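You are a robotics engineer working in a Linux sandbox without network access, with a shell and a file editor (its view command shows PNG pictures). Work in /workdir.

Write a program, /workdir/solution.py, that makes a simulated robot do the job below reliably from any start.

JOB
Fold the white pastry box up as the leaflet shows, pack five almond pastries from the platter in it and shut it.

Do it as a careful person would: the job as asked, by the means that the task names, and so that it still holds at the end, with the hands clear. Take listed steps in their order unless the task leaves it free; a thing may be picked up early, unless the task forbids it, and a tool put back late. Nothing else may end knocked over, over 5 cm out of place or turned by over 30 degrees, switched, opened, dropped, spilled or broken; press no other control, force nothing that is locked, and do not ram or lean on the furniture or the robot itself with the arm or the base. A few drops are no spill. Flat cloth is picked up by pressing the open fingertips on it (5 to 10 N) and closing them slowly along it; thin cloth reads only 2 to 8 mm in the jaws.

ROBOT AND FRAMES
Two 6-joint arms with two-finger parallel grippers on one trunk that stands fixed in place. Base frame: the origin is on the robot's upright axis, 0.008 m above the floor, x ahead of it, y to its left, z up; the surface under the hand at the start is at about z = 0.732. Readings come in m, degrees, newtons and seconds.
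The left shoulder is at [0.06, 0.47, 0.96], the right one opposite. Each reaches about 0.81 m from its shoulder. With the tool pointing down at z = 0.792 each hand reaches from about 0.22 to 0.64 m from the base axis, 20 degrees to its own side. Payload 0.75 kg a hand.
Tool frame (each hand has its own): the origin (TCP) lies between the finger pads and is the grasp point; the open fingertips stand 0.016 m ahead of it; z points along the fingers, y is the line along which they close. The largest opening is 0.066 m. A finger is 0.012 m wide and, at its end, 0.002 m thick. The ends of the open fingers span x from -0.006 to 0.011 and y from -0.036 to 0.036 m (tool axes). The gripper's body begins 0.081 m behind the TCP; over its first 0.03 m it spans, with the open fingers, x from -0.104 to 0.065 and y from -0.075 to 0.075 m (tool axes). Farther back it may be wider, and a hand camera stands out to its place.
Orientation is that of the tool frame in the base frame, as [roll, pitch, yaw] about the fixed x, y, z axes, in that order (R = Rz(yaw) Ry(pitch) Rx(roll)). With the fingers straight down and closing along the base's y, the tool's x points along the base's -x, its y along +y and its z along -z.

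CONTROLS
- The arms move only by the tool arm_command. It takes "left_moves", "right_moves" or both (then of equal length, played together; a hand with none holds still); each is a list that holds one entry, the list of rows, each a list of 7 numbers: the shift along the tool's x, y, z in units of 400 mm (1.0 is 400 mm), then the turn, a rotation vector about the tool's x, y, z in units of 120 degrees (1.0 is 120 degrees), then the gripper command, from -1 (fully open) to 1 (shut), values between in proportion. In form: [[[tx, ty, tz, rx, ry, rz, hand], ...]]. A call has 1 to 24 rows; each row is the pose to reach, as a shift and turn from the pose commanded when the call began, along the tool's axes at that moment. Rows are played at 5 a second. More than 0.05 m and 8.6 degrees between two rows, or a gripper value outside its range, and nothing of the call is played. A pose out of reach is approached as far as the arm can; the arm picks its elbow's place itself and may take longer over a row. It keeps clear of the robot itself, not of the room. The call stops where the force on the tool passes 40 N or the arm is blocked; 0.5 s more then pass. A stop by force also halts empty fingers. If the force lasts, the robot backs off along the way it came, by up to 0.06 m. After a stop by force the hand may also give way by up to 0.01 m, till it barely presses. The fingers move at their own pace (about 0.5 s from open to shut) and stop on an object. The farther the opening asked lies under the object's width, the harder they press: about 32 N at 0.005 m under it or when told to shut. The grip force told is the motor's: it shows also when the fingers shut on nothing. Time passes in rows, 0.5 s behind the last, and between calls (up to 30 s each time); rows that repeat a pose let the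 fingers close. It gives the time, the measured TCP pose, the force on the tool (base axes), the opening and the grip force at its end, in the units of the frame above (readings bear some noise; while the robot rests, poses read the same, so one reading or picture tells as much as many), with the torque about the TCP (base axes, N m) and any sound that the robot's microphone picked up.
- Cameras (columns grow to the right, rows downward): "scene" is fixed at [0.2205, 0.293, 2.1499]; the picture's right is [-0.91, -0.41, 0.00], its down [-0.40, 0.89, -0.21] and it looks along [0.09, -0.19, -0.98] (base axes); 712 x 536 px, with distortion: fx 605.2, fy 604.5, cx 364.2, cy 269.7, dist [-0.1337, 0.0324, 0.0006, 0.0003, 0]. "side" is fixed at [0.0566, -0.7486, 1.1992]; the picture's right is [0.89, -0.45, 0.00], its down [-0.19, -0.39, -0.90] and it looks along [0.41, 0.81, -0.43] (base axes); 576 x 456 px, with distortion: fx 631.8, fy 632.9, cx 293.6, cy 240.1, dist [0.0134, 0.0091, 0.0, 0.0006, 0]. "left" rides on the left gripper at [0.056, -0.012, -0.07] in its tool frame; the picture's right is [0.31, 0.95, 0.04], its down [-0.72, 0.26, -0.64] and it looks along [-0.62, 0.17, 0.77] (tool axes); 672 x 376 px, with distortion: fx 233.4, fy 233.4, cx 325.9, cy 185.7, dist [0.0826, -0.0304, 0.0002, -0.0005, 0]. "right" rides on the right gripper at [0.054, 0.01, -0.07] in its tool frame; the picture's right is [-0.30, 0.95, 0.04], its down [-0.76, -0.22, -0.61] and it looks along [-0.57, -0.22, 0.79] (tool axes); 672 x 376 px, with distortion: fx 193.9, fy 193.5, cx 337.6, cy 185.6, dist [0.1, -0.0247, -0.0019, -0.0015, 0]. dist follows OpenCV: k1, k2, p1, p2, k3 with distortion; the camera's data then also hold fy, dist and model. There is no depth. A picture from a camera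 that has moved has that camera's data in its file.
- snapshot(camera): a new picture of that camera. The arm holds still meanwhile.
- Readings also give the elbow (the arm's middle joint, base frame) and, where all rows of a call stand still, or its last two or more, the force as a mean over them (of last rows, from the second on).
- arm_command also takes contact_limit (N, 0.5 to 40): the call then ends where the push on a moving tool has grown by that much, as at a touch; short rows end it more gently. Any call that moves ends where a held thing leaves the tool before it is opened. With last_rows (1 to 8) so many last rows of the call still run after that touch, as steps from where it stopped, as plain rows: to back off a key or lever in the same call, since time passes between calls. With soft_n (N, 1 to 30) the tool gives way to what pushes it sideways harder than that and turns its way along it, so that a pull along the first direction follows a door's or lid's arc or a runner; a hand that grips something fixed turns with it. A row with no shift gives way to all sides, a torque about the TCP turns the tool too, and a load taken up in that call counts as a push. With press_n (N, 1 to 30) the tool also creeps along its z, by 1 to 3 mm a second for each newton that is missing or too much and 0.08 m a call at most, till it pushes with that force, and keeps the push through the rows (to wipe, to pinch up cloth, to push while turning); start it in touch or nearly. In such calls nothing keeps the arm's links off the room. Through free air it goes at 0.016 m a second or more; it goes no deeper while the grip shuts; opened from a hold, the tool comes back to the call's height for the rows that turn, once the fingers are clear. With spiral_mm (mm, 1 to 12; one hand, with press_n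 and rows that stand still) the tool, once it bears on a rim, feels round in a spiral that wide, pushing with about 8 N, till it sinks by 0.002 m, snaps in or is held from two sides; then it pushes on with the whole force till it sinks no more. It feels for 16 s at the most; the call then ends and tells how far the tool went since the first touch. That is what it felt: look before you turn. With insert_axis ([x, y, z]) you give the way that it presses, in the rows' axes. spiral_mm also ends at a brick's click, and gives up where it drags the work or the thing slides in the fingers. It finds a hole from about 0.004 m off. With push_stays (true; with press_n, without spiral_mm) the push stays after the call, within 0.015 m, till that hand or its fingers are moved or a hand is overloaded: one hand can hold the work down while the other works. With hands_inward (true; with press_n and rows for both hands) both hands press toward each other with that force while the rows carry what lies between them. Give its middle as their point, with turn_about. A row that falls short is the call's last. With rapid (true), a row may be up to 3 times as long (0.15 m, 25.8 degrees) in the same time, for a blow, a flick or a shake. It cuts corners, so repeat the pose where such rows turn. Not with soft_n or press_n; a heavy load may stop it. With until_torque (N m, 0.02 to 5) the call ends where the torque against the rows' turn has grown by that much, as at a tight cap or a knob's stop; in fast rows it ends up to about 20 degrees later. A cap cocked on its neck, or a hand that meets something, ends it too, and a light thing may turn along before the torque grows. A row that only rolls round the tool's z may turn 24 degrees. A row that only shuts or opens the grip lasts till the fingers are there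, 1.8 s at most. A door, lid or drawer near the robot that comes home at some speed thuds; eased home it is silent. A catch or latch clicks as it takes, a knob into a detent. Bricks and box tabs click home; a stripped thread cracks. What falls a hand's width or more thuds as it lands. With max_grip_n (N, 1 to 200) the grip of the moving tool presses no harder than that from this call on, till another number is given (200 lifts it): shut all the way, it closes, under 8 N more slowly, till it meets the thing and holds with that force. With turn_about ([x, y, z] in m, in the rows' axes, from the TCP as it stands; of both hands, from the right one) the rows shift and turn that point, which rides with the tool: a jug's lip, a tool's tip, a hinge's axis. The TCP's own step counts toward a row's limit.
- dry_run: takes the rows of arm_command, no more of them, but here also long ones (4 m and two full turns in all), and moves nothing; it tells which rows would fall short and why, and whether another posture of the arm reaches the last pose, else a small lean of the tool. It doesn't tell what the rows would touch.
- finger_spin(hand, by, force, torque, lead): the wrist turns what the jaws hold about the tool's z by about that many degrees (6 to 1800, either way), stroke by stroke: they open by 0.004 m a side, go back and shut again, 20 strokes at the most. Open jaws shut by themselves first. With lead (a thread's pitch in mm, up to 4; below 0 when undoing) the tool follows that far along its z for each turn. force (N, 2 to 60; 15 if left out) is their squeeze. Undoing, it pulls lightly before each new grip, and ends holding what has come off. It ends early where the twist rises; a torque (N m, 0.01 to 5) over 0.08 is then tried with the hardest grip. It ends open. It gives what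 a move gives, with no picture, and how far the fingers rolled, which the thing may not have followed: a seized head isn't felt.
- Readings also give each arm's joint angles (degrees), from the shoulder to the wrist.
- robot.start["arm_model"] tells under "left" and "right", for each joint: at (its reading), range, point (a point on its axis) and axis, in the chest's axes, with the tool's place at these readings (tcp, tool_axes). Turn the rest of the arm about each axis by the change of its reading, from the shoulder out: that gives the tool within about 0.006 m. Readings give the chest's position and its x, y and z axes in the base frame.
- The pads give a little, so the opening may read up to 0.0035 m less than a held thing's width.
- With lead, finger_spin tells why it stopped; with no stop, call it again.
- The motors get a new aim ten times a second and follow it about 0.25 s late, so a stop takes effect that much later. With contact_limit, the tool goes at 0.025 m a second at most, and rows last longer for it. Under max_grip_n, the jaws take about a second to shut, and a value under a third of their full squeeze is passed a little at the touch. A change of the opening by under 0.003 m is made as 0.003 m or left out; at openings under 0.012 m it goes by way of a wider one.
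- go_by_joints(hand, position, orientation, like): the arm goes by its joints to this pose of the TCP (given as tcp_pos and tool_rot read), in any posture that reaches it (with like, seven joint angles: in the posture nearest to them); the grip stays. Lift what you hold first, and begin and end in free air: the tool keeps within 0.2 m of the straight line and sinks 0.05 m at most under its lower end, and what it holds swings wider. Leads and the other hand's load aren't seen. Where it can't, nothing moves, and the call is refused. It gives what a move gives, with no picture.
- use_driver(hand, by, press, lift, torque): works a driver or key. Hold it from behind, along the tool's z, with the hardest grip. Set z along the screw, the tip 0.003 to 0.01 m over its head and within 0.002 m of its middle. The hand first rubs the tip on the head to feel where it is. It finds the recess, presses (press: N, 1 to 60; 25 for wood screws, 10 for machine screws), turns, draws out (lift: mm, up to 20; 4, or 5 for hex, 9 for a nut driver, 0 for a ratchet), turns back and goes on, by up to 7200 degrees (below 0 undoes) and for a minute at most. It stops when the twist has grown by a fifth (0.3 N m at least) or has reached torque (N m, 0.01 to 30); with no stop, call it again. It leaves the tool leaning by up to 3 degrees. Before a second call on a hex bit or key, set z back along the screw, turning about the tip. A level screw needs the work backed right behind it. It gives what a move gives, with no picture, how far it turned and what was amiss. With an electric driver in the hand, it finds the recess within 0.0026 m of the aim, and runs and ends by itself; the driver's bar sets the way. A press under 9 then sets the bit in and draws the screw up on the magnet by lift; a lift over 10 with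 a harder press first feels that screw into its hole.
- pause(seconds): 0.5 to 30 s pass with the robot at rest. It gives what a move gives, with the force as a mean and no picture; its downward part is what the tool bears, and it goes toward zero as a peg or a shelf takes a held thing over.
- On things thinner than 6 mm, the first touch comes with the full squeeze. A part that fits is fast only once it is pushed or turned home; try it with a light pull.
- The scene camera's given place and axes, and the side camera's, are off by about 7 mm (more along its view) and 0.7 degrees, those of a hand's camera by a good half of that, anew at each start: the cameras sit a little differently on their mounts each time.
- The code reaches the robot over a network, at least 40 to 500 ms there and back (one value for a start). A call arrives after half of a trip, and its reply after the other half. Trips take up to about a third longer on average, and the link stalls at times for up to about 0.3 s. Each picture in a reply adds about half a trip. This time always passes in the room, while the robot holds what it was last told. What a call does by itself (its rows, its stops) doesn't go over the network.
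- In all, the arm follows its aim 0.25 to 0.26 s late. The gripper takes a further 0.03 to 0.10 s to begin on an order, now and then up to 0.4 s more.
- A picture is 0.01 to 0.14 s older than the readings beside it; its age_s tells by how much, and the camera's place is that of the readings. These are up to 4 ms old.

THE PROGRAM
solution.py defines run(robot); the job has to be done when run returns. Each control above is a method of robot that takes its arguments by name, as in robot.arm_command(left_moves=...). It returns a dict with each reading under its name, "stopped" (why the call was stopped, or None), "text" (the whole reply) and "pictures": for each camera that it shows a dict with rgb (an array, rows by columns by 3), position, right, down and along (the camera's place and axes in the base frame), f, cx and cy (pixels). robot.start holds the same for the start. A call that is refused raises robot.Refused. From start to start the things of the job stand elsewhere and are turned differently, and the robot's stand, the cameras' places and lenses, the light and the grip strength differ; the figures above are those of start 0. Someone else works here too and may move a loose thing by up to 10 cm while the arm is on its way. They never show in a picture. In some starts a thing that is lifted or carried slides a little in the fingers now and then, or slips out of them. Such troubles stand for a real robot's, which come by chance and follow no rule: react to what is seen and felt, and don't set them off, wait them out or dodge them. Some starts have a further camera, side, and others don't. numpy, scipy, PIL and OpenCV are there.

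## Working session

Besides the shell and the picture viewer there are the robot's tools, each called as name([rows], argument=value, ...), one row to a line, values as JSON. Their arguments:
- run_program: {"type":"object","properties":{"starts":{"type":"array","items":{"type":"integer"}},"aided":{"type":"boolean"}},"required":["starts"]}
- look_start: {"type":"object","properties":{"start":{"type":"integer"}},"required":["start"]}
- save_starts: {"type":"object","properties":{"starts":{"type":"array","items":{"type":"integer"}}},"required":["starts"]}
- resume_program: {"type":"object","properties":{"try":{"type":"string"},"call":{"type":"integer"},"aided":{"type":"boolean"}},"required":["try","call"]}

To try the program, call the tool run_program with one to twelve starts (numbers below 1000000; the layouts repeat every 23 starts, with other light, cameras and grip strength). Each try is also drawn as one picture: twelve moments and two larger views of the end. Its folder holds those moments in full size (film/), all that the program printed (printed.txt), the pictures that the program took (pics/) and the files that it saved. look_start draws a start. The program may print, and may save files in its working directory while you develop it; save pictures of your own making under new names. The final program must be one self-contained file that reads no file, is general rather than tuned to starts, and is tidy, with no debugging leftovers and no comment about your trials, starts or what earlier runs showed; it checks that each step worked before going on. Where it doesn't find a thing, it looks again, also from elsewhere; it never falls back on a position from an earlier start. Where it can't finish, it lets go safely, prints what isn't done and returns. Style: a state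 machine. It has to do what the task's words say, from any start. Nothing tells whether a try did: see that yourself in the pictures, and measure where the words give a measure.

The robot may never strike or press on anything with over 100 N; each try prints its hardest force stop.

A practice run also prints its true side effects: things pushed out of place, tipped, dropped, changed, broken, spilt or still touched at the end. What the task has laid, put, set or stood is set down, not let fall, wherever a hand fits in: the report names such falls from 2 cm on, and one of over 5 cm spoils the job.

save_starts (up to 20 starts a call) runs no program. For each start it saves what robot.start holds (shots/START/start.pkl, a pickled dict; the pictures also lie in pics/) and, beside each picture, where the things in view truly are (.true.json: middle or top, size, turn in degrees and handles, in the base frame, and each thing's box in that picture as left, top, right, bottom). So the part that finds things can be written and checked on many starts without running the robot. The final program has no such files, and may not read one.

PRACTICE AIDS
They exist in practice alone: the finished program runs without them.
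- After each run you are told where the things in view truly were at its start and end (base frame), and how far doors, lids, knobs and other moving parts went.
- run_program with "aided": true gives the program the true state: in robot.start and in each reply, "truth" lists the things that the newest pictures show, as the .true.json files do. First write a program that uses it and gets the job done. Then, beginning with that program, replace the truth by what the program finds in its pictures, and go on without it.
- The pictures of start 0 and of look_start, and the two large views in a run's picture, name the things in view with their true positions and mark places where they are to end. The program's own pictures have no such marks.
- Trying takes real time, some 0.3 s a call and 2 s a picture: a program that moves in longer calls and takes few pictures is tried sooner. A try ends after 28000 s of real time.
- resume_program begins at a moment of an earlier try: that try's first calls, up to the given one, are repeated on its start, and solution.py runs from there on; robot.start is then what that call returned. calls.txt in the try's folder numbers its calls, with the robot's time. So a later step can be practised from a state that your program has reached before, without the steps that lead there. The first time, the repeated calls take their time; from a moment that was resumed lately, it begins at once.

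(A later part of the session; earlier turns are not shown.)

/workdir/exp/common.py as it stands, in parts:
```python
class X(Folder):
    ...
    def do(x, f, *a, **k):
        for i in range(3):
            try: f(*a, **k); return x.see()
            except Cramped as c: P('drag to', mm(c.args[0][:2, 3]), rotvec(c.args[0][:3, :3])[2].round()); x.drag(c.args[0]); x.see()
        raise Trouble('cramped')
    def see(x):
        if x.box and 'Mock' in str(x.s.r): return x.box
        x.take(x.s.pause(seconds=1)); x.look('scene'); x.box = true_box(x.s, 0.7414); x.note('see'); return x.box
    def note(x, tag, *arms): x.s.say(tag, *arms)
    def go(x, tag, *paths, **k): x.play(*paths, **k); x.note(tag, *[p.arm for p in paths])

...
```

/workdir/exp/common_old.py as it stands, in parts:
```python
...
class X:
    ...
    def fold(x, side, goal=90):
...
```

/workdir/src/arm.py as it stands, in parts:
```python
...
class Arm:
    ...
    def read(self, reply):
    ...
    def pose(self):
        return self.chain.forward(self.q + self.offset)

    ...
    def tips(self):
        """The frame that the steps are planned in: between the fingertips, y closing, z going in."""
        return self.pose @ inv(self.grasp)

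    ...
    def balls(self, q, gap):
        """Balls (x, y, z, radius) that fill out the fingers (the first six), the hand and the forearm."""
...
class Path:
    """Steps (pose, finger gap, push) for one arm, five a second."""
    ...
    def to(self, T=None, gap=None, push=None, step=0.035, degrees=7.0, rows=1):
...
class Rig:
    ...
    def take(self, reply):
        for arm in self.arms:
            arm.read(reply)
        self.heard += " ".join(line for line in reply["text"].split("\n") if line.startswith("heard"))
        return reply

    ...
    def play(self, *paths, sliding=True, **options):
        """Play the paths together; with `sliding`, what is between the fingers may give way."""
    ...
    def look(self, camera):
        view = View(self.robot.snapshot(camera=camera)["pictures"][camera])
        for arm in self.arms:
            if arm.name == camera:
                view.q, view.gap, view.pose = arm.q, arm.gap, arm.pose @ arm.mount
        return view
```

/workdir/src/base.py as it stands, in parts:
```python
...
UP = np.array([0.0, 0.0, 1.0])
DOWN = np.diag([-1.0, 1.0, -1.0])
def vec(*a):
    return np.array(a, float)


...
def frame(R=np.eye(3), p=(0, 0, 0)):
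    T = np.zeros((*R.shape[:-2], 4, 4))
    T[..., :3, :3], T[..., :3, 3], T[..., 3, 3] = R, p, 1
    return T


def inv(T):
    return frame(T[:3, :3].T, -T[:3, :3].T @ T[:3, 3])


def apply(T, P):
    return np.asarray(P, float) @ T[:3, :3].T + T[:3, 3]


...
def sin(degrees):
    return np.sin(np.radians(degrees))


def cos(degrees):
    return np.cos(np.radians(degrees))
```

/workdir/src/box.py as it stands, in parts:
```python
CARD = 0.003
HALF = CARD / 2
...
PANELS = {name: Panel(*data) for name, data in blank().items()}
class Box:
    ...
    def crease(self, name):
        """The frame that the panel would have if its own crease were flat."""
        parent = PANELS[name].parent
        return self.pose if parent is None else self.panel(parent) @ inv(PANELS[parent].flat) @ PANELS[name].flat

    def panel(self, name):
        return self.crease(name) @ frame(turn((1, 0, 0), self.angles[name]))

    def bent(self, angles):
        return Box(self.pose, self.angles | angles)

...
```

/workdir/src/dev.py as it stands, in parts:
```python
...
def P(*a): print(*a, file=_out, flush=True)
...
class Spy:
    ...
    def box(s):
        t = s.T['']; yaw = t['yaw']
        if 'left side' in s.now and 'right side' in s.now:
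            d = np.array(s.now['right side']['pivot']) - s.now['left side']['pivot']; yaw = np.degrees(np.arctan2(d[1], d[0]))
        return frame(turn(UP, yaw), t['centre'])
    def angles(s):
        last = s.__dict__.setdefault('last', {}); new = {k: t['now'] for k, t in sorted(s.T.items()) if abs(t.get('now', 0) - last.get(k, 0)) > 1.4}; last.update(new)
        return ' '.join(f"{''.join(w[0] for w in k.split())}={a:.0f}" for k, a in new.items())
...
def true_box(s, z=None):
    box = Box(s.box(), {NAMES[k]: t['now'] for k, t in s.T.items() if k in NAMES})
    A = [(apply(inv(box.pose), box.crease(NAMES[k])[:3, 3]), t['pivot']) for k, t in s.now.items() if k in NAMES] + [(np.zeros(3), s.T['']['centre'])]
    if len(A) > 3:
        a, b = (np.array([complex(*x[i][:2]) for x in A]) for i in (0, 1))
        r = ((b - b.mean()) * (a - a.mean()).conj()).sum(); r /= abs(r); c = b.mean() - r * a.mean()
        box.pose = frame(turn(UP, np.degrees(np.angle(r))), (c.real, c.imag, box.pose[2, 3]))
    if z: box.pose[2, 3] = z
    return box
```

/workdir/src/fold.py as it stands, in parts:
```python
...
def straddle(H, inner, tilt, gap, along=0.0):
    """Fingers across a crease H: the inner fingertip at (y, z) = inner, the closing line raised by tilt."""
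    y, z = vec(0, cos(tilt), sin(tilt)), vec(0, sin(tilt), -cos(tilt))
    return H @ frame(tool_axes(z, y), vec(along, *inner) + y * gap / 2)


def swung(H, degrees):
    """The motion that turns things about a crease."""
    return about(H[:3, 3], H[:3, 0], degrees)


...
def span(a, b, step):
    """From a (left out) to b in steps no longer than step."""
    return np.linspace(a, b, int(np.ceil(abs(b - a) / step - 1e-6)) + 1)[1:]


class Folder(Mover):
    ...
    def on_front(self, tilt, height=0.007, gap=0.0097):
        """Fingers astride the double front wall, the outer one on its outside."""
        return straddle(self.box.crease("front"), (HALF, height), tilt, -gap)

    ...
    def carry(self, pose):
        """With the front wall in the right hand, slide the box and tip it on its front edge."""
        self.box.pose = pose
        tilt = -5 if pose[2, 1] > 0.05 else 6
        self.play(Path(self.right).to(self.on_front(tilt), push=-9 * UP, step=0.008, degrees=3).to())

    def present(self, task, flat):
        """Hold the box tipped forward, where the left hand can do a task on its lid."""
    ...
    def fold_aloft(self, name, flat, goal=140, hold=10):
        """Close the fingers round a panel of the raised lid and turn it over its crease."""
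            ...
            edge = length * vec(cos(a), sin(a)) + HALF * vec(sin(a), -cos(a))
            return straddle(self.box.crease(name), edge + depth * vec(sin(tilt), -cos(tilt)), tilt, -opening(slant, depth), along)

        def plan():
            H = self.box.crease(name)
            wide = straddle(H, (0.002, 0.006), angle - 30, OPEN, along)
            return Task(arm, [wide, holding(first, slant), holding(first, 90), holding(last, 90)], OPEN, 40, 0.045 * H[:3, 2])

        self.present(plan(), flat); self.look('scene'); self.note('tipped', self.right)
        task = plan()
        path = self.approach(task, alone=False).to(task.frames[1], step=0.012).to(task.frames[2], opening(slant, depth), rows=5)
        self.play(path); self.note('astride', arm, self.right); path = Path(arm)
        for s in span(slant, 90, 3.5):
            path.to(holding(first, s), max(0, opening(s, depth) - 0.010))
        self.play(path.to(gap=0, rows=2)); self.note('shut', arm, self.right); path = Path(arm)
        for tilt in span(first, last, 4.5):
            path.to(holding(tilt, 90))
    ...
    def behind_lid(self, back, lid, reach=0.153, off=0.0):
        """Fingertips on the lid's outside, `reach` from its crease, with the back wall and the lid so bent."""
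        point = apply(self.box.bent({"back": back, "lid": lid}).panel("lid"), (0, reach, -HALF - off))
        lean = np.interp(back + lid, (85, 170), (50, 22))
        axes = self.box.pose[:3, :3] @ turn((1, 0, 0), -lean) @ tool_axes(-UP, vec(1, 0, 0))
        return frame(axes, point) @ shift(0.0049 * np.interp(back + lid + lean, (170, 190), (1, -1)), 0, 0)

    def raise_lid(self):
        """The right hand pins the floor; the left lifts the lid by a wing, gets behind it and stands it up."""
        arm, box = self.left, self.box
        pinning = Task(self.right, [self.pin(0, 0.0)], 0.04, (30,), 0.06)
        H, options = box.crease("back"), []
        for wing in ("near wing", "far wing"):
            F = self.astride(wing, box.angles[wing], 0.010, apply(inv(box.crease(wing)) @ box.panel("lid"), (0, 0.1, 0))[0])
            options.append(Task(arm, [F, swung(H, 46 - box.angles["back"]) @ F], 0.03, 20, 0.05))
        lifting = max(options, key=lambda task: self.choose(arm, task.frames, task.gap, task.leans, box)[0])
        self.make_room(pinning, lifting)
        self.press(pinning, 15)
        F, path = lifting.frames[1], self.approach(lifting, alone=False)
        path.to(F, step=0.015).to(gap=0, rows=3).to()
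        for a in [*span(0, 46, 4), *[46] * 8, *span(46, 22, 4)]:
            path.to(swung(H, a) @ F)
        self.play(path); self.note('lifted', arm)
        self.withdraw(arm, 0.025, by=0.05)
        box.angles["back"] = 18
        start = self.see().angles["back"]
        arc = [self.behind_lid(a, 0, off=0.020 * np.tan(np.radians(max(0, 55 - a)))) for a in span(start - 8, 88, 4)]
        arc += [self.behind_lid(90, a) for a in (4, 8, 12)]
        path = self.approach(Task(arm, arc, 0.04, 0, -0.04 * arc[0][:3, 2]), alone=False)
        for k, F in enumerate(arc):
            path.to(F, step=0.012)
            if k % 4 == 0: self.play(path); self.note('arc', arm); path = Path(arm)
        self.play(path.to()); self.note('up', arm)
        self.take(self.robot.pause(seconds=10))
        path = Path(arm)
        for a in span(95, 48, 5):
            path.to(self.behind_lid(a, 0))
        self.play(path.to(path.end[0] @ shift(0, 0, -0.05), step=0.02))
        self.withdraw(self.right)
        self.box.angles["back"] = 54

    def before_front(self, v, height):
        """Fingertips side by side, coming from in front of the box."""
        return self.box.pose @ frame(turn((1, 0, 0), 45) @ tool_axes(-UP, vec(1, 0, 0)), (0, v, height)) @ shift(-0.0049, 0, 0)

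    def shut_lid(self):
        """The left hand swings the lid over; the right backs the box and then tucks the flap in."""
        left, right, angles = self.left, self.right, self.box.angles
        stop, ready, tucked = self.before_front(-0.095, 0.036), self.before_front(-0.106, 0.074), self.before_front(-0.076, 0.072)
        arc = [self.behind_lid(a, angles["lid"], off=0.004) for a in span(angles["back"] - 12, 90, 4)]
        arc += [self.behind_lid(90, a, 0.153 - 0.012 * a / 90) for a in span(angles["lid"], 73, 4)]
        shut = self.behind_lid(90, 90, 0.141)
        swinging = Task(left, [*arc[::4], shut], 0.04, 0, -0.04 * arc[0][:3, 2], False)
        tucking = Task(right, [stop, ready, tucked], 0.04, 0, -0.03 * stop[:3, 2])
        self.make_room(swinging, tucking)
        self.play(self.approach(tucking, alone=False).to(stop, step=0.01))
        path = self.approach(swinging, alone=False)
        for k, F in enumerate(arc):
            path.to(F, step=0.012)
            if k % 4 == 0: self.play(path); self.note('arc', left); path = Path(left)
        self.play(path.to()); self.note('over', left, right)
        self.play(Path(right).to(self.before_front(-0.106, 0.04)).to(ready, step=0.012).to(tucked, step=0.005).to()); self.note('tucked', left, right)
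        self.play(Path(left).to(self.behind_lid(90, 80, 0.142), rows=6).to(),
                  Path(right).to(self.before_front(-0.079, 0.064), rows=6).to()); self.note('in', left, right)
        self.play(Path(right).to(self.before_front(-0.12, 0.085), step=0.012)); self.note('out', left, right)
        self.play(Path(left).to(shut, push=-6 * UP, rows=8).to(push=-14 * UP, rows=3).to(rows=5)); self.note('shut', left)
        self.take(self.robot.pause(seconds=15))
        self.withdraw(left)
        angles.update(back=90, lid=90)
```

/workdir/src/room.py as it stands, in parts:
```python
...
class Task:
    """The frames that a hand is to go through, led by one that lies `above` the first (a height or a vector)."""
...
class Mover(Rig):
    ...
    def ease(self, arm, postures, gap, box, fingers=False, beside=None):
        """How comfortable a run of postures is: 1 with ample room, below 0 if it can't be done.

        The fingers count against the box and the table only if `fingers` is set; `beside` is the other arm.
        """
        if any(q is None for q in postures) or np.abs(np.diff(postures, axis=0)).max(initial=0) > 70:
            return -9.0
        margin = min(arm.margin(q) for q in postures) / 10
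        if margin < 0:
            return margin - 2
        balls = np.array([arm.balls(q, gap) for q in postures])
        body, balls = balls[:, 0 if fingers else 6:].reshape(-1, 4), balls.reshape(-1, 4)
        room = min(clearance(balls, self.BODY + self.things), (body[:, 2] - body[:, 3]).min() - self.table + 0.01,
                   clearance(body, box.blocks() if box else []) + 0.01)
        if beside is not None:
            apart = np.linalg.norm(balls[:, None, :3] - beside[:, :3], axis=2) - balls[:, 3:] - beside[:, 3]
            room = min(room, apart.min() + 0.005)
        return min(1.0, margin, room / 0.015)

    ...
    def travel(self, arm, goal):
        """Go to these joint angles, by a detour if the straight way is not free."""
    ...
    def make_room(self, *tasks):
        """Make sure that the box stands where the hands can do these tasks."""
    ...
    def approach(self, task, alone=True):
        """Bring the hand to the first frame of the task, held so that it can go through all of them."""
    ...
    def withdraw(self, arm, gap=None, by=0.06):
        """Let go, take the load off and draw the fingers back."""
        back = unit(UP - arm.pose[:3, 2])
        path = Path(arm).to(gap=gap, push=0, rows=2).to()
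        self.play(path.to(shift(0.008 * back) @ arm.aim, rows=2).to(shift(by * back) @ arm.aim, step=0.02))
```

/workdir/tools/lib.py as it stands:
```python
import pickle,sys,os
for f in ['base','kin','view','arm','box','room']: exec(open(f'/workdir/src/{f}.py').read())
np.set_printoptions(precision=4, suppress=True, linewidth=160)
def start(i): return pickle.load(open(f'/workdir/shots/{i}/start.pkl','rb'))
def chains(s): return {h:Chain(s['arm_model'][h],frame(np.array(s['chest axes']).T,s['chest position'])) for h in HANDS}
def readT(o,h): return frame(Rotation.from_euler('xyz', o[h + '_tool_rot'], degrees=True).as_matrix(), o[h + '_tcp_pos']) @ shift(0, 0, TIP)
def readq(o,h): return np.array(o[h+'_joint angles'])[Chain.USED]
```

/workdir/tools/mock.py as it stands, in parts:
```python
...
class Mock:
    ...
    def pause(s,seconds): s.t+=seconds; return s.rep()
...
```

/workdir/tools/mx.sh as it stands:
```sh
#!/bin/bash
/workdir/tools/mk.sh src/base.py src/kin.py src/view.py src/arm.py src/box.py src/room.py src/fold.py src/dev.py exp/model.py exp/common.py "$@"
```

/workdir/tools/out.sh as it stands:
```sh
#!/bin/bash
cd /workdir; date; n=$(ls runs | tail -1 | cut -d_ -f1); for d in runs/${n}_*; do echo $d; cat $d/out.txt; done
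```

```bash
cd /workdir
python3 - <<'E'
s=open('src/room.py').read()
s=s.replace("balls = np.array([arm.balls(q, gap) for q in postures])","balls = arm.balls(postures, gap)")
open('src/room.py','w').write(s)
s=open('src/dev.py').read()
s=s.replace('''    if z: box.pose[2, 3] = z''','''    if z and s.T['']['centre'][2] > z + .006:
        a, b = (np.array([x[i] for x in A]) for i in (0, 1)); R = Rotation.align_vectors(b - b.mean(0), a - a.mean(0))[0].as_matrix()
        box.pose = frame(R, b.mean(0) - R @ a.mean(0))
    elif z: box.pose[2, 3] = z''')
open('src/dev.py','w').write(s)
s=open('src/fold.py').read()
s=s.replace("self.present(plan(), flat); self.look('scene'); self.note('tipped', self.right)","self.present(plan(), flat); self.see(); self.note('tipped', self.right)")
s=s.replace("for a in [*span(0, 46, 4), *[46] * 8, *span(46, 22, 4)]:","for a in [*span(0, 54, 4), *[54] * 10, *span(54, 26, 4)]:")
s=s.replace('''swung(H, 46 - box.angles["back"])''','''swung(H, 54)''')
s=s.replace('''        start = self.see().angles["back"]
        arc = [self.behind_lid(a, 0, off=0.020 * np.tan(np.radians(max(0, 55 - a)))) for a in span(start - 8, 88, 4)]
        arc += [self.behind_lid(90, a) for a in (4, 8, 12)]''','''        start, lid = self.see().angles["back"], self.box.angles["lid"]
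        arc = [self.behind_lid(a, lid, off=0.020 * np.tan(np.radians(max(0, 55 - a - lid)))) for a in span(start - 7, 88, 4)]
        arc += [self.behind_lid(90, lid + a) for a in (4, 8, 12, 16)]''')
s=s.replace('''        for a in span(95, 48, 5):
            path.to(self.behind_lid(a, 0))''','''        for a in span(100, 48, 5):
            path.to(self.behind_lid(a, lid))''')
open('src/fold.py','w').write(s)
E
cat > exp/e10.py <<'E'
def main(x):
    R=x.R; L=x.L
    for k,a in (('left lid wing',83),('right lid wing',77)): x.s.T.setdefault(k,dict(now=a))
    x.see(); flat=x.box.pose; F=x.on_front(0)
    x.go('pinch',x.approach(Task(R,[F,x.on_front(-33)],.03,20),alone=False).to(F,step=.012).to(push=-3*UP).to(gap=0,rows=3).to().to(push=-10*UP))
    x.fold_aloft('flap',flat); x.look('left'); x.note('flap')
    x.s.T.setdefault('lid flap',dict(now=80))
    x.travel(L,L.angles(frame(DOWN,(.3,.5,1.0))))
    x.carry(flat); x.withdraw(R,.03); x.see()
    x.do(x.raise_lid)
    P('raised',x.s.n)
    x.do(x.shut_lid)
    x.look('left'); x.note('l'); x.look('right'); x.note('r')
    x.take(x.s.pause(seconds=20)); x.look('left'); x.note('l'); x.see()
E
tools/mx.sh exp/e10.py; A='{"side":89,"ear":80,"front":90,"rim":90,"inner":90,"wing":80}' B=.391,.091 python3 tools/mock.py; cat /tmp/mock/out.txt | grep -v F0,0
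```

```text
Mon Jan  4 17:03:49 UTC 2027
mock ok 53 calls 179 s
  4 see B411,200,741 0/0 i=89 lbe=80 lfe=80 ls=89 rfe=80
present [391.   89.3 757.5] [10.  0.  1.]
 14 flap  
raised 36
 55 l  
 56 r  
 58 l  
```

resume_program(try="050_start2", call=326, aided=true)

```text
start 2: the program ran to its end; ended at 994 s after 61 calls; force stops 1, the hardest at 40 N; side effects: pillow box front is still touched; pillow box lid is still touched; picture: runs/052_start2/film.png
truly, at the start (base frame, m): white pastry box middle [0.411, 0.2, 0.741], turned 0.0 degrees; almond pastry middle [0.442, -0.242, 0.756], turned -24.0 degrees; white pastry box inside top [0.411, 0.201, 0.743], turned 0.0 degrees; almond pastry middle [0.414, -0.311, 0.756], turned 137.0 degrees; almond pastry middle [0.486, -0.195, 0.756], turned -28.0 degrees; almond pastry middle [0.548, -0.107, 0.756], turned -23.0 degrees; almond pastry middle [0.532, -0.158, 0.756], turned 157.0 degrees; white pastry box left front ear middle [0.274, 0.083, 0.741], turned to -0.0 degrees (shut 90.0, open 0.0); white pastry box front wall middle [0.41, 0.083, 0.741], turned to -0.0 degrees (shut 90.0, open 0.0); white pastry box wall top middle [0.41, 0.055, 0.741], turned to -0.0 degrees (shut 90.0, open 0.0); white pastry box left side middle [0.275, 0.201, 0.741], turned to 0.0 degrees (shut 90.0, open 0.0); white pastry box inner wall middle [0.41, 0.028, 0.741], turned to -0.0 degrees (shut 90.0, open 0.0); platter middle [0.49, -0.202, 0.745], turned 145.0 degrees; white pastry box left back ear middle [0.276, 0.316, 0.741], turned to 0.0 degrees (shut 90.0, open 0.0); white pastry box back wall middle [0.412, 0.316, 0.741], turned to -0.0 degrees (shut 90.0, open 0.0); white pastry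 box right front ear middle [0.546, 0.081, 0.741], turned to -0.0 degrees (shut 90.0, open 0.0)
truly, at the end (base frame, m): white pastry box middle [0.395, 0.088, 0.77], turned 1.0 degrees; almond pastry middle [0.442, -0.242, 0.756], turned -24.0 degrees; white pastry box inside top [0.395, 0.089, 0.772], turned 1.0 degrees; almond pastry middle [0.414, -0.311, 0.756], turned 137.0 degrees; almond pastry middle [0.486, -0.195, 0.756], turned -28.0 degrees; almond pastry middle [0.548, -0.107, 0.756], turned -23.0 degrees; almond pastry middle [0.532, -0.158, 0.756], turned 157.0 degrees; white pastry box wall top middle [0.397, -0.011, 0.789], turned to 86.0 degrees (shut 90.0, open 0.0); white pastry box front wall middle [0.397, -0.007, 0.765], turned to 90.0 degrees (shut 90.0, open 0.0); white pastry box inner wall middle [0.397, 0.0, 0.768], turned to 93.2 degrees (shut 90.0, open 0.0); white pastry box lid middle [0.395, 0.083, 0.888], turned to 41.0 degrees (shut 90.0, open 0.0); white pastry box lid flap middle [0.397, -0.004, 0.915], turned to 83.0 degrees (shut 90.0, open 0.0); white pastry box right lid wing middle [0.507, 0.073, 0.874], turned to 75.9 degrees (shut 90.0, open 0.0); white pastry box left lid wing middle [0.285, 0.069, 0.874], turned to 79.3 degrees (shut 90.0, open 0.0); white pastry box back wall middle [0.393, 0.167, 0.823], turned to 90.9 degrees (shut 90.0, open 0.0); white pastry box right side middle [0.507, 0.083, 0.794], turned to 88.8 degrees (shut 90.0, open 0.0)
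truly, parts that move: white pastry box left front ear turns from 90 (shut) to 0 (open) degrees: -0 at the start, -0 to -0 on the way, -0 at the end; white pastry box front wall turns from 90 (shut) to 0 (open) degrees: -0 at the start, -0 to 90.5 on the way, 90 at the end; white pastry box wall top turns from 90 (shut) to 0 (open) degrees: -0 at the start, -0 to 88.8 on the way, 86 at the end; white pastry box left side turns from 90 (shut) to 0 (open) degrees: 0 at the start, 0 to 91 on the way, 89.7 at the end; white pastry box inner wall turns from 90 (shut) to 0 (open) degrees: -0 at the start, -0 to 93.2 on the way, 93.2 at the end; white pastry box left back ear turns from 90 (shut) to 0 (open) degrees: 0 at the start, 0 to 90 on the way, 90 at the end; white pastry box back wall turns from 90 (shut) to 0 (open) degrees: -0 at the start, -2.4 to 90.9 on the way, 90.9 at the end; white pastry box right front ear turns from 90 (shut) to 0 (open) degrees: -0 at the start, -0 to -0 on the way, -0 at the end
```

```bash
cd /workdir && tools/out.sh
```

```text
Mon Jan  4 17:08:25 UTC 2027
runs/052_start2
  6 see B391,91,741 1/0 fw=89 iw=91 lbe=83 ls=91 rbe=79 rs=92 wt=88
  8 see  llw=83 rlw=77
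 10 pinch r0,-86,3 e0,-2,-5 F0,-2,8 g8/23 B391,87,741 1/0 
present [371.4  88.9 757.5] [10.  0.  1.]
 13 see B373,81,761 1/12 bw=-2
 13 tipped r1,-85,-17 e2,-4,-5 F10,10,4 g8/23  
 15 astride l-1,320,50 e0,1,1 F-7,-2,3 g27/0 r0,-85,-17 e2,-4,-5 F9,10,3 g8/23  
 16 shut l2,317,68 e0,2,-1 F6,4,-7 g7/5 r0,-84,-15 e1,-4,-5 F8,8,3 g9/23 B372,81,759 1/11 l=3 lf=25
 17 top l1,299,67 e0,0,0 F-6,8,4 g2/23 r0,-84,-14 e1,-4,-5 F8,9,3 g9/23 B372,81,758 1/11 lf=140
 20 flap  l=-1 lf=83
 25 see B388,94,741 2/0 bw=-0
 30 lifted l109,220,73 e0,-1,0 F15,-6,-3 g2/23 B388,95,741 2/0 bw=23 iw=93 l=6 rbe=86 rs=89 wt=86
 33 see  bw=15 lbe=87
 37 arc l-1,311,37 e2,15,-1 F-1,22,8 g40/1 B389,94,741 2/0 l=-4
 38 arc l-1,282,99 e1,9,1 F6,14,0 g40/0 B389,93,741 2/0 bw=26 l=7
 39 arc l0,239,149 e2,4,4 F-5,9,2 g41/3  bw=34 l=18
 40 arc l-1,188,176 e1,2,-2 F2,2,-7 g40/0  bw=52 l=15
 41 arc l0,134,196 e2,1,1 F-9,4,0 g40/0  bw=69 rbe=88
 42 arc l0,75,199 e1,1,2 F-8,5,1 g40/0  bw=85
 43 up l1,44,190 e2,0,1 F-8,6,1 g40/0  bw=90 l=20 rbe=90
 48 see B390,95,741 2/0 bw=42 lbe=90 l=8
raised 48
 53 arc l-1,255,121 e-1,1,0 F1,2,5 g40/0  
 54 arc l1,217,156 e0,1,-2 F0,2,-7 g40/0  
 55 arc l2,175,182 e1,1,-2 F1,2,-7 g40/0 B390,92,741 2/0 l=9
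 56 arc l2,125,197 e1,2,-1 F-8,4,1 g40/0  l=11
 57 arc l3,71,196 e2,1,1 F-8,6,1 g40/0  l=14
 58 arc l1,31,173 e2,2,2 F-7,7,1 g40/0 B391,95,750 2/5 l=22
 59 arc l2,-1,150 e2,2,2 F-8,8,0 g40/0  bw=90 l=39
 60 arc l2,-31,142 e6,-7,39 F-17,19,27 g41/3 B395,90,766 1/15 llw=80 l=42
   ! 61 stopped in row 3 (left hand): the force on the tool passed its limit at 40 N (the readings are from after the stop); the commanded pose is now the measured one
on.py", line 1127, in do
    try: f(*a, **k); return x.see()
         ~^^^^^^^^^
  File "solution.py", line 1038, in shut_lid
    if k % 4 == 0: self.play(path); self.note('arc', left); path = Path(left)
                   ~~~~~~~~~^^^^^^
  File "solution.py", line 362, in play
    raise Trouble(str(reply["stopped"]))
<run_path>.Trouble: stopped in row 3 (left hand): the force on the tool passed its limit at 40 N (the readings are from after the stop); the commanded pose is now the measured one
```

```bash
cd /workdir
python3 - <<'E'
s=open('src/fold.py').read()
a=s.index('    def shut_lid')
s=s[:a]+'''    def press_over(self, name, goal=160, hold=10):
        """Take a standing wing by its edge and carry that over toward the lid, leaning on it."""
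        arm, H, angle = self.left, self.box.crease(name), self.box.angles[name]
        along, reach = apply(inv(H) @ self.box.panel("lid"), (0, 0.1, 0))[0], PANELS[name].length - 0.009

        def holding(a):
            return straddle(H, reach * vec(cos(a), sin(a)), np.interp(a, (50, 90, 160), (-15, 0, 42)), 0, along)

        path = self.approach(Task(arm, [holding(a) for a in (angle, 110, goal)], 0.03, 20, 0.04))
        path.to(holding(angle), step=0.015).to(gap=0, rows=3).to().to(push=-9 * UP)
        for a in span(angle, goal, 5):
            path.to(holding(a))
        self.play(path.to()); self.note('over', arm)
        self.take(self.robot.pause(seconds=hold))
        path = Path(arm)
        for a in span(goal, 0.59 * goal, 6):
            path.to(holding(a), push=-np.interp(a, (90, 140), (2, 8)) * UP)
        self.play(path)
        self.withdraw(arm, 0.025, by=0.04)
        self.box.angles[name] = 0.59 * goal

    def shut_lid(self):
        """The left hand swings the lid over; the right backs the box and then tucks the flap in."""
        left, right, angles = self.left, self.right, self.box.angles

        def pushing(lid):
            return self.behind_lid(90, lid, np.interp(lid, (25, 56), (0.055, 0.135)))

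        def on_flap(lid, flap, off=0.0):
            box = self.box.bent({"back": 90, "lid": lid, "flap": flap})
            return self.before_front(*apply(inv(box.pose) @ box.panel("flap"), (0, 0.025, -HALF - off))[1:])

        stop, clear = self.before_front(-0.095, 0.04), self.before_front(-0.135, 0.075)
        arc = [self.behind_lid(a, angles["lid"], np.interp(a, (45, 80), (0.15, 0.055))) for a in span(angles["back"] - 12, 90, 4)]
        arc += [pushing(a) for a in span(angles["lid"], 56, 3)]
        swinging = Task(left, [*arc[::4], pushing(90)], 0.04, 0, -0.04 * arc[0][:3, 2], False)
        tucking = Task(right, [stop, clear, on_flap(72, 104)], 0.04, 0, -0.03 * stop[:3, 2])
        self.make_room(swinging, tucking)
        self.play(self.approach(tucking, alone=False).to(stop, step=0.01))
        path = self.approach(swinging, alone=False)
        for k, F in enumerate(arc):
            path.to(F, step=0.012)
            if k % 4 == 0: self.play(path); self.note('arc', left); path = Path(left)
        self.play(path.to()); self.note('half', left, right)
        self.play(Path(right).to(clear, step=0.015))
        path = Path(left)
        for a in span(56, 72, 3):
            path.to(pushing(a), push=-2 * UP)
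        self.play(path.to()); self.note('over', left, right)
        path = Path(right).to(on_flap(72, angles["flap"], 0.02), step=0.012)
        for a in span(angles["flap"] - 8, 112, 5):
            path.to(on_flap(72, a), step=0.006, push=np.interp(a, (60, 110), (0, 8)) * self.box.pose[:3, 1])
        self.play(path.to()); self.note('tucked', left, right)
        self.play(Path(left).to(pushing(80), push=-4 * UP, rows=6).to(), Path(right).to(on_flap(78, 104), rows=6).to()); self.note('in', left, right)
        self.play(Path(right).to(push=0, rows=2).to(self.before_front(-0.12, 0.085), step=0.012)); self.note('out', left, right)
        self.play(Path(left).to(pushing(90), push=-8 * UP, rows=8).to(push=-16 * UP, rows=3).to(rows=5)); self.note('shut', left)
        self.take(self.robot.pause(seconds=15))
        self.withdraw(left)
        angles.update(back=90, lid=90)
'''
open('src/fold.py','w').write(s)
s=open('exp/e10.py').read()
s=s.replace("x.fold_aloft('flap',flat)","x.fold_aloft('flap',flat,118,2)")
s=s.replace("    x.do(x.raise_lid)","    x.do(x.press_over,'near wing'); x.do(x.press_over,'far wing')\n    x.do(x.raise_lid)")
open('exp/e10.py','w').write(s)
E
tools/mx.sh exp/e10.py; A='{"side":89,"ear":80,"front":90,"rim":90,"inner":90,"wing":80}' B=.391,.091 python3 tools/mock.py; cat /tmp/mock/out.txt | grep -v F0,0
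```

```text
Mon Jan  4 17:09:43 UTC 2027
mock ok 66 calls 222 s
  4 see B411,200,741 0/0 i=89 lbe=80 lfe=80 ls=89 rfe=80
present [391.   89.3 757.5] [10.  0.  1.]
 14 flap  
raised 47
 68 l  
 69 r  
 71 l  
```

resume_program(try="050_start2", call=326, aided=true)

```text
start 2: the program ran to its end; ended at 1105 s after 94 calls; force stops 0; side effects: pillow box lid is still touched; picture: runs/053_start2/film.png
truly, at the start (base frame, m): white pastry box middle [0.411, 0.2, 0.741], turned 0.0 degrees; almond pastry middle [0.442, -0.242, 0.756], turned -24.0 degrees; white pastry box inside top [0.411, 0.201, 0.743], turned 0.0 degrees; almond pastry middle [0.414, -0.311, 0.756], turned 137.0 degrees; almond pastry middle [0.486, -0.195, 0.756], turned -28.0 degrees; almond pastry middle [0.548, -0.107, 0.756], turned -23.0 degrees; almond pastry middle [0.532, -0.158, 0.756], turned 157.0 degrees; white pastry box left front ear middle [0.274, 0.083, 0.741], turned to -0.0 degrees (shut 90.0, open 0.0); white pastry box front wall middle [0.41, 0.083, 0.741], turned to -0.0 degrees (shut 90.0, open 0.0); white pastry box wall top middle [0.41, 0.055, 0.741], turned to -0.0 degrees (shut 90.0, open 0.0); white pastry box left side middle [0.275, 0.201, 0.741], turned to 0.0 degrees (shut 90.0, open 0.0); white pastry box inner wall middle [0.41, 0.028, 0.741], turned to -0.0 degrees (shut 90.0, open 0.0); platter middle [0.49, -0.202, 0.745], turned 145.0 degrees; white pastry box left back ear middle [0.276, 0.316, 0.741], turned to 0.0 degrees (shut 90.0, open 0.0); white pastry box back wall middle [0.412, 0.316, 0.741], turned to -0.0 degrees (shut 90.0, open 0.0); white pastry box right front ear middle [0.546, 0.081, 0.741], turned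 to -0.0 degrees (shut 90.0, open 0.0)
truly, at the end (base frame, m): white pastry box middle [0.386, 0.11, 0.741], turned 3.0 degrees; almond pastry middle [0.442, -0.242, 0.756], turned -24.0 degrees; white pastry box inside top [0.386, 0.111, 0.743], turned 3.0 degrees; almond pastry middle [0.414, -0.311, 0.756], turned 137.0 degrees; almond pastry middle [0.486, -0.195, 0.756], turned -28.0 degrees; almond pastry middle [0.548, -0.107, 0.756], turned -23.0 degrees; almond pastry middle [0.532, -0.158, 0.756], turned 157.0 degrees; white pastry box lid flap middle [0.39, 0.025, 0.854], turned to 22.7 degrees (shut 90.0, open 0.0); white pastry box lid middle [0.385, 0.125, 0.822], turned to 73.1 degrees (shut 90.0, open 0.0); white pastry box wall top middle [0.39, 0.021, 0.791], turned to 85.9 degrees (shut 90.0, open 0.0); white pastry box front wall middle [0.39, 0.018, 0.766], turned to 89.4 degrees (shut 90.0, open 0.0); white pastry box inner wall middle [0.39, 0.025, 0.767], turned to 93.3 degrees (shut 90.0, open 0.0); white pastry box right lid wing middle [0.493, 0.12, 0.806], turned to 87.2 degrees (shut 90.0, open 0.0); white pastry box left lid wing middle [0.28, 0.11, 0.806], turned to 93.2 degrees (shut 90.0, open 0.0); white pastry box right side middle [0.498, 0.115, 0.766], turned to 89.1 degrees (shut 90.0, open 0.0); white pastry box left side middle [0.274, 0.104, 0.766], turned to 89.7 degrees (shut 90.0, open 0.0)
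truly, parts that move: white pastry box left front ear turns from 90 (shut) to 0 (open) degrees: -0 at the start, -0 to -0 on the way, -0 at the end; white pastry box front wall turns from 90 (shut) to 0 (open) degrees: -0 at the start, -0 to 90.5 on the way, 89.4 at the end; white pastry box wall top turns from 90 (shut) to 0 (open) degrees: -0 at the start, -0 to 88.7 on the way, 85.9 at the end; white pastry box left side turns from 90 (shut) to 0 (open) degrees: 0 at the start, 0 to 91 on the way, 89.7 at the end; white pastry box inner wall turns from 90 (shut) to 0 (open) degrees: -0 at the start, -0 to 93.3 on the way, 93.3 at the end; white pastry box left back ear turns from 90 (shut) to 0 (open) degrees: 0 at the start, 0 to 90.1 on the way, 90.1 at the end; white pastry box back wall turns from 90 (shut) to 0 (open) degrees: -0 at the start, -2 to 90.5 on the way, 90.5 at the end; white pastry box right front ear turns from 90 (shut) to 0 (open) degrees: -0 at the start, -0 to 89.9 on the way, 89.6 at the end
```

```bash
cd /workdir && tools/out.sh
```

```text
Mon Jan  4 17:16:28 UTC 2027
runs/053_start2
  6 see B391,91,741 1/0 fw=89 iw=91 lbe=83 ls=91 rbe=79 rs=92 wt=88
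  8 see  llw=83 rlw=77
 10 pinch r0,-86,3 e-2,-2,-5 F-7,-9,8 g8/23 B390,87,741 1/0 
present [371.4  88.9 757.5] [10.  0.  1.]
 13 see B374,80,761 1/12 bw=-2
 13 tipped r0,-84,-17 e2,-4,-5 F10,11,2 g8/23  
 15 astride l0,320,51 e0,1,0 F-6,-1,4 g28/0 r-1,-84,-17 e2,-4,-5 F9,10,3 g8/22  
 16 shut l1,315,70 e-1,1,-1 F4,3,-6 g2/20 r-1,-84,-14 e-1,-3,-5 F8,9,3 g9/24 B372,82,758 0/11 l=3 lf=33
 17 top l-1,301,72 e1,1,1 F-8,8,3 g2/20 r0,-84,-14 e-1,-3,-5 F8,9,3 g9/23  lf=117
 20 flap B372,82,759 0/11 l=-1 lf=66 rfe=90
 25 see B389,95,741 2/0 bw=-0
 28 over l-77,241,12 e-2,1,2 F-9,2,13 g5/23 B388,95,741 2/0 llw=155
 33 see  llw=94
 36 over l83,242,19 e2,1,8 F0,2,19 g3/23 B387,94,741 3/0 rlw=138
 41 see B386,94,741 3/0 rlw=84
 46 lifted l-107,221,75 e-1,0,0 F6,-7,-2 g2/22  bw=18 iw=93 l=11 rs=89 wt=86
 49 see  bw=11 rbe=86
 53 arc l3,305,40 e1,12,0 F1,19,8 g40/0  lbe=86 l=2
 54 arc l-2,273,99 e-1,2,0 F8,1,-5 g40/0 B387,93,741 3/0 bw=26 l=8
 55 arc l0,233,144 e0,1,-2 F0,2,-7 g40/0  bw=40 l=11
 56 arc l1,185,177 e2,1,-1 F2,3,-6 g40/0  bw=54 l=13
 57 arc l1,133,196 e2,2,1 F-8,5,1 g40/0  bw=70
 58 arc l1,77,198 e2,1,1 F-8,5,0 g40/0  bw=86
 59 arc l2,30,185 e2,1,1 F-8,8,2 g40/0  bw=90 l=26
 60 up l2,29,184 e2,1,1 F-7,6,2 g40/0  
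 65 see B388,95,741 3/0 bw=42 l=11
raised 65
 70 arc l0,243,130 e-1,1,0 F2,1,6 g40/0  
 71 arc l2,193,152 e1,1,0 F-6,2,2 g40/0  
 72 arc l2,141,131 e1,1,0 F-7,4,3 g40/0 B388,91,741 3/0 bw=64 l=13
 73 arc l1,106,100 e1,2,0 F-8,4,3 g40/0  bw=78 l=14 rbe=89
 74 arc l1,86,99 e1,2,0 F-4,4,-2 g40/0  bw=88 l=16
 75 arc l2,72,100 e1,3,-2 F0,3,-7 g40/0 B387,91,743 3/1 bw=90 l=24 rbe=90
 76 arc l2,35,100 e2,3,1 F-8,8,3 g40/0 B388,96,762 3/13 lbe=90 l=42
 77 arc l2,-6,107 e1,2,1 F-8,9,1 g40/0 B387,96,761 3/12 l=54 rlw=87
 78 half l2,-17,110 e1,2,0 F-9,9,2 g40/0 r0,-101,19 e0,-2,-3 F-7,-7,4 g40/0 B387,95,756 3/9 l=56
 80 over l1,-21,92 e1,2,-2 F-9,8,3 g40/0 r-2,-122,70 e-2,0,-2 F7,7,-7 g40/0 B388,78,741 3/0 l=70
 81 tucked l2,-55,91 e0,2,-3 F-8,9,2 g40/0 r0,-88,78 e-3,7,3 F-9,-10,3 g40/0 B385,113,741 2/0 l=75 lf=70
 82 in l2,-61,71 e-1,3,-5 F-8,9,3 g40/0 r-3,-92,61 e-6,9,4 F1,2,4 g40/0  l=82 lf=62
 83 out l2,-61,71 e-1,3,-5 F-8,9,1 g40/0 r3,-142,80 e-1,0,-2 F9,8,-6 g40/0  
 84 shut l1,-62,56 e0,2,3 F2,1,22 g40/0 B386,111,741 2/0 l=88 lf=4
 88 see B386,110,741 3/0 l=73 lf=23
 89 l  
 90 r  
 92 l  
 94 see  
```

```bash
cd /workdir
python3 - <<'E'
s=open('src/fold.py').read()
a=s.index('        def holding(a):\n            return straddle(H, reach'); b=s.index('        self.withdraw(arm, 0.025, by=0.04)\n        self.box.angles[name] = 0.59')
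s=s[:a]+'''        def holding(a):
            gap, tip = np.interp(a, (125, 165), (CARD, 0.010)), reach * vec(cos(a), sin(a)) + HALF * vec(sin(a), -cos(a))
            return straddle(H, tip, np.interp(a, (50, 90, 150), (-15, 0, 42)), -gap, along), gap * (a > 125)

        path = self.approach(Task(arm, [holding(a)[0] for a in (angle, 110, goal)], 0.03, 20, 0.04))
        path.to(holding(angle)[0], step=0.015).to(gap=0, rows=3).to().to(push=-9 * UP)
        for a in span(angle, goal, 5):
            path.to(*holding(a))
        self.play(path.to()); self.note('over', arm)
        self.take(self.robot.pause(seconds=hold))
        path = Path(arm)
        for a in span(goal, 0.59 * goal, 6):
            path.to(holding(a)[0], push=-np.interp(a, (100, 160), (0, 9)) * UP)
        self.play(path)
'''+s[b:]
s=s.replace('''        self.play(Path(right).to(clear, step=0.015))
''','')
a=s.index('        path = Path(right).to(on_flap(72, angles'); b=s.index("        self.play(Path(right).to(push=0, rows=2)")
s=s[:a]+'''        self.play(Path(left).to(pushing(80), push=-4 * UP, rows=6).to()); self.note('in', left, right)
'''+s[b:]
s=s.replace("self.before_front(-0.12, 0.085), step=0.012)","self.before_front(-0.13, 0.07), step=0.012)")
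s=s.replace('''        self.withdraw(left)
        angles.update(back=90, lid=90)''','''        self.withdraw(left, by=0.11)
        angles.update(back=90, lid=90)''')
open('src/fold.py','w').write(s)
s=open('exp/e10.py').read()
s=s.replace("x.do(x.press_over,'near wing'); x.do(x.press_over,'far wing')","x.do(x.press_over,'flap',165); x.do(x.press_over,'near wing',156); x.do(x.press_over,'far wing',156)")
open('exp/e10.py','w').write(s)
E
tools/mx.sh exp/e10.py; A='{"side":89,"ear":80,"front":90,"rim":90,"inner":90,"wing":80}' B=.391,.091 python3 tools/mock.py; cat /tmp/mock/out.txt | grep -v F0,0
```

```text
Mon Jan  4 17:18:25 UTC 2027
mock ok 71 calls 243 s
  4 see B411,200,741 0/0 i=89 lbe=80 lfe=80 ls=89 rfe=80
present [391.   89.3 757.5] [10.  0.  1.]
 14 flap  
raised 54
 73 l  
 74 r  
 76 l  
```

resume_program(try="050_start2", call=326, aided=true)

```text
start 2: the program ran to its end; ended at 1074 s after 86 calls; force stops 1, the hardest at 40 N; side effects: pillow box front is still touched; pillow box lid is still touched; picture: runs/054_start2/film.png
truly, at the start (base frame, m): white pastry box middle [0.411, 0.2, 0.741], turned 0.0 degrees; almond pastry middle [0.442, -0.242, 0.756], turned -24.0 degrees; white pastry box inside top [0.411, 0.201, 0.743], turned 0.0 degrees; almond pastry middle [0.414, -0.311, 0.756], turned 137.0 degrees; almond pastry middle [0.486, -0.195, 0.756], turned -28.0 degrees; almond pastry middle [0.548, -0.107, 0.756], turned -23.0 degrees; almond pastry middle [0.532, -0.158, 0.756], turned 157.0 degrees; white pastry box left front ear middle [0.274, 0.083, 0.741], turned to -0.0 degrees (shut 90.0, open 0.0); white pastry box front wall middle [0.41, 0.083, 0.741], turned to -0.0 degrees (shut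 90.0, open 0.0); white pastry box wall top middle [0.41, 0.055, 0.741], turned to -0.0 degrees (shut 90.0, open 0.0); white pastry box left side middle [0.275, 0.201, 0.741], turned to 0.0 degrees (shut 90.0, open 0.0); white pastry box inner wall middle [0.41, 0.028, 0.741], turned to -0.0 degrees (shut 90.0, open 0.0); platter middle [0.49, -0.202, 0.745], turned 145.0 degrees; white pastry box left back ear middle [0.276, 0.316, 0.741], turned to 0.0 degrees (shut 90.0, open 0.0); white pastry box back wall middle [0.412, 0.316, 0.741], turned to -0.0 degrees (shut 90.0, open 0.0); white pastry box right front ear middle [0.546, 0.081, 0.741], turned to -0.0 degrees (shut 90.0, open 0.0)
truly, at the end (base frame, m): white pastry box middle [0.394, 0.069, 0.788], turned 0.0 degrees; almond pastry middle [0.442, -0.242, 0.756], turned -24.0 degrees; white pastry box inside top [0.394, 0.07, 0.79], turned 0.0 degrees; almond pastry middle [0.414, -0.311, 0.756], turned 137.0 degrees; almond pastry middle [0.486, -0.195, 0.756], turned -28.0 degrees; almond pastry middle [0.548, -0.107, 0.756], turned -23.0 degrees; almond pastry middle [0.532, -0.158, 0.756], turned 157.0 degrees; white pastry box wall top middle [0.394, -0.032, 0.785], turned to 86.1 degrees (shut 90.0, open 0.0); white pastry box front wall middle [0.394, -0.023, 0.762], turned to 89.9 degrees (shut 90.0, open 0.0); white pastry box inner wall middle [0.394, -0.017, 0.767], turned to 93.1 degrees (shut 90.0, open 0.0); white pastry box lid middle [0.394, 0.039, 0.903], turned to 40.1 degrees (shut 90.0, open 0.0); white pastry box back wall middle [0.394, 0.134, 0.856], turned to 91.4 degrees (shut 90.0, open 0.0); white pastry box right front ear middle [0.476, -0.02, 0.764], turned to 89.9 degrees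 (shut 90.0, open 0.0); white pastry box right back ear middle [0.481, 0.123, 0.849], turned to 112.3 degrees (shut 90.0, open 0.0); white pastry box left back ear middle [0.308, 0.123, 0.849], turned to 112.6 degrees (shut 90.0, open 0.0); white pastry box right lid wing middle [0.506, 0.03, 0.886], turned to 73.4 degrees (shut 90.0, open 0.0)
truly, parts that move: white pastry box left front ear turns from 90 (shut) to 0 (open) degrees: -0 at the start, -0 to -0 on the way, -0 at the end; white pastry box front wall turns from 90 (shut) to 0 (open) degrees: -0 at the start, -0 to 90.5 on the way, 89.9 at the end; white pastry box wall top turns from 90 (shut) to 0 (open) degrees: -0 at the start, -0 to 88.4 on the way, 86.1 at the end; white pastry box left side turns from 90 (shut) to 0 (open) degrees: 0 at the start, 0 to 91 on the way, 89.7 at the end; white pastry box inner wall turns from 90 (shut) to 0 (open) degrees: -0 at the start, -0 to 93.1 on the way, 93.1 at the end; white pastry box left back ear turns from 90 (shut) to 0 (open) degrees: 0 at the start, 0 to 116.9 on the way, 112.6 at the end; white pastry box back wall turns from 90 (shut) to 0 (open) degrees: -0 at the start, -2 to 91.6 on the way, 91.4 at the end; white pastry box right front ear turns from 90 (shut) to 0 (open) degrees: -0 at the start, -0 to 90.6 on the way, 89.9 at the end
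```

```bash
cd /workdir && tools/out.sh | tail -n +14
```

```text
 28 over l-3,314,5 e-3,3,0 F-8,9,12 g9/0 B390,62,741 2/0 lf=116
 33 see B387,83,741 2/0 lf=67
 36 over l-104,240,10 e-1,0,-3 F-10,2,7 g9/1 B395,77,741 -3/0 llw=118
 41 see B391,83,741 0/0 llw=79
 44 over l103,237,9 e-4,3,-4 F4,-1,7 g8/2 B373,83,741 4/0 rlw=119
 49 see B379,87,741 1/0 rlw=73
 54 lifted l109,219,75 e0,-1,0 F15,-6,-3 g2/23 B379,88,741 1/0 bw=23 l=6 rs=89
 57 see  bw=15 rbe=86
 61 arc l0,306,35 e0,12,-1 F0,20,6 g40/0  lbe=87 l=-3
 62 arc l-3,275,91 e-3,1,-3 F9,2,-7 g40/0 B379,87,741 1/0 bw=28 l=4
 63 arc l-1,239,139 e-1,1,-2 F0,1,-8 g40/0  bw=40 l=7
 64 arc l1,194,172 e1,2,-2 F1,2,-7 g40/0  bw=54 l=10
 65 arc l2,142,192 e1,2,-1 F-1,2,-4 g40/0 B379,88,741 1/0 bw=70
 66 arc l1,89,200 e1,2,1 F-8,5,0 g40/0  bw=85
 67 arc l2,40,190 e2,1,1 F-8,7,1 g40/0  bw=90 l=21
 68 up l1,40,190 e1,1,1 F-9,8,1 g40/0  
 73 see B380,88,741 1/0 bw=42 l=8
raised 73
 77 arc l1,249,124 e-1,2,0 F1,2,4 g40/0  
 78 arc l2,201,148 e1,2,-1 F-6,2,1 g40/0  
 79 arc l2,146,131 e1,2,0 F-8,4,3 g40/0 B380,85,741 1/0 bw=64 l=10
 80 arc l1,108,100 e0,2,-1 F-8,5,4 g40/0  bw=78 rbe=89
 81 arc l2,88,98 e1,2,-2 F1,2,-8 g40/0  bw=89 lbe=90 ls=89 l=12
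 82 arc l3,77,98 e2,2,-1 F-1,3,-4 g40/0  bw=90 l=21
 83 arc l3,44,100 e3,3,-1 F-7,8,2 g40/0 B380,89,757 1/10 l=38
 84 arc l3,24,105 e12,10,10 F-10,23,14 g41/1 B389,79,772 0/20 lbe=100 l=41 rbe=98
 85 half l3,6,107 e15,6,28 F-12,26,24 g41/2 r-2,-96,-26 e9,-15,-17 F3,-14,-4 g40/0 B392,70,787 0/30 lbe=117 rbe=118
   ! 86 stopped in row 3 (left hand): the force on the tool passed its limit at 40 N (the readings are from after the stop); the commanded pose is now the measured one
~~~~^^^^^^^^^^^^
  File "solution.py", line 1158, in do
    try: f(*a, **k); return x.see()
         ~^^^^^^^^^
  File "solution.py", line 1072, in shut_lid
    self.play(path.to()); self.note('over', left, right)
    ~~~~~~~~~^^^^^^^^^^^
  File "solution.py", line 362, in play
    raise Trouble(str(reply["stopped"]))
<run_path>.Trouble: stopped in row 3 (left hand): the force on the tool passed its limit at 40 N (the readings are from after the stop); the commanded pose is now the measured one
```

```bash
cd /workdir
python3 - <<'E'
s=open('src/fold.py').read()
a=s.index('        def holding(a):\n            gap, tip'); b=s.index('        self.withdraw(arm, 0.025, by=0.04)\n        self.box.angles[name] = 0.59')
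s=s[:a]+'''        def holding(a):
            return straddle(H, reach * vec(cos(a), sin(a)), np.interp(a, (50, 90, 145), (-15, 0, 46)), 0, along)

        path = self.approach(Task(arm, [holding(a) for a in (angle, 110, goal)], 0.03, 20, 0.04))
        path.to(holding(angle), step=0.015).to().to(gap=0, rows=3).to(rows=4).to(push=-8 * UP)
        for a in span(angle, goal, 5):
            path.to(holding(a), push=-np.interp(a, (90, 130), (8, 14)) * UP)
        self.play(path.to(), max_grip_n=12); self.note('over', arm)
        for force in (18, 22, 26):
            if arm.tips[2, 3] > arm.aim[2, 3] + 0.0015:
                self.play(Path(arm).to(push=-force * UP, rows=2).to()); self.note('more', arm)
        self.take(self.robot.pause(seconds=hold))
        path = Path(arm)
        for a in span(goal, 0.59 * goal, 6):
            path.to(holding(a), push=-np.interp(a, (100, 160), (2, 12)) * UP)
        self.play(path, max_grip_n=200)
'''+s[b:]
s=s.replace("PANELS[name].length - 0.009","PANELS[name].length - 0.007")
open('src/fold.py','w').write(s)
E
tools/mx.sh exp/e10.py; A='{"side":89,"ear":80,"front":90,"rim":90,"inner":90,"wing":80}' B=.391,.091 python3 tools/mock.py; cat /tmp/mock/out.txt | grep -v F0,0
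```

```text
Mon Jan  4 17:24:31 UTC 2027
mock ok 71 calls 246 s
  4 see B411,200,741 0/0 i=89 lbe=80 lfe=80 ls=89 rfe=80
present [391.   89.3 757.5] [10.  0.  1.]
 14 flap  
raised 54
 73 l  
 74 r  
 76 l  
```

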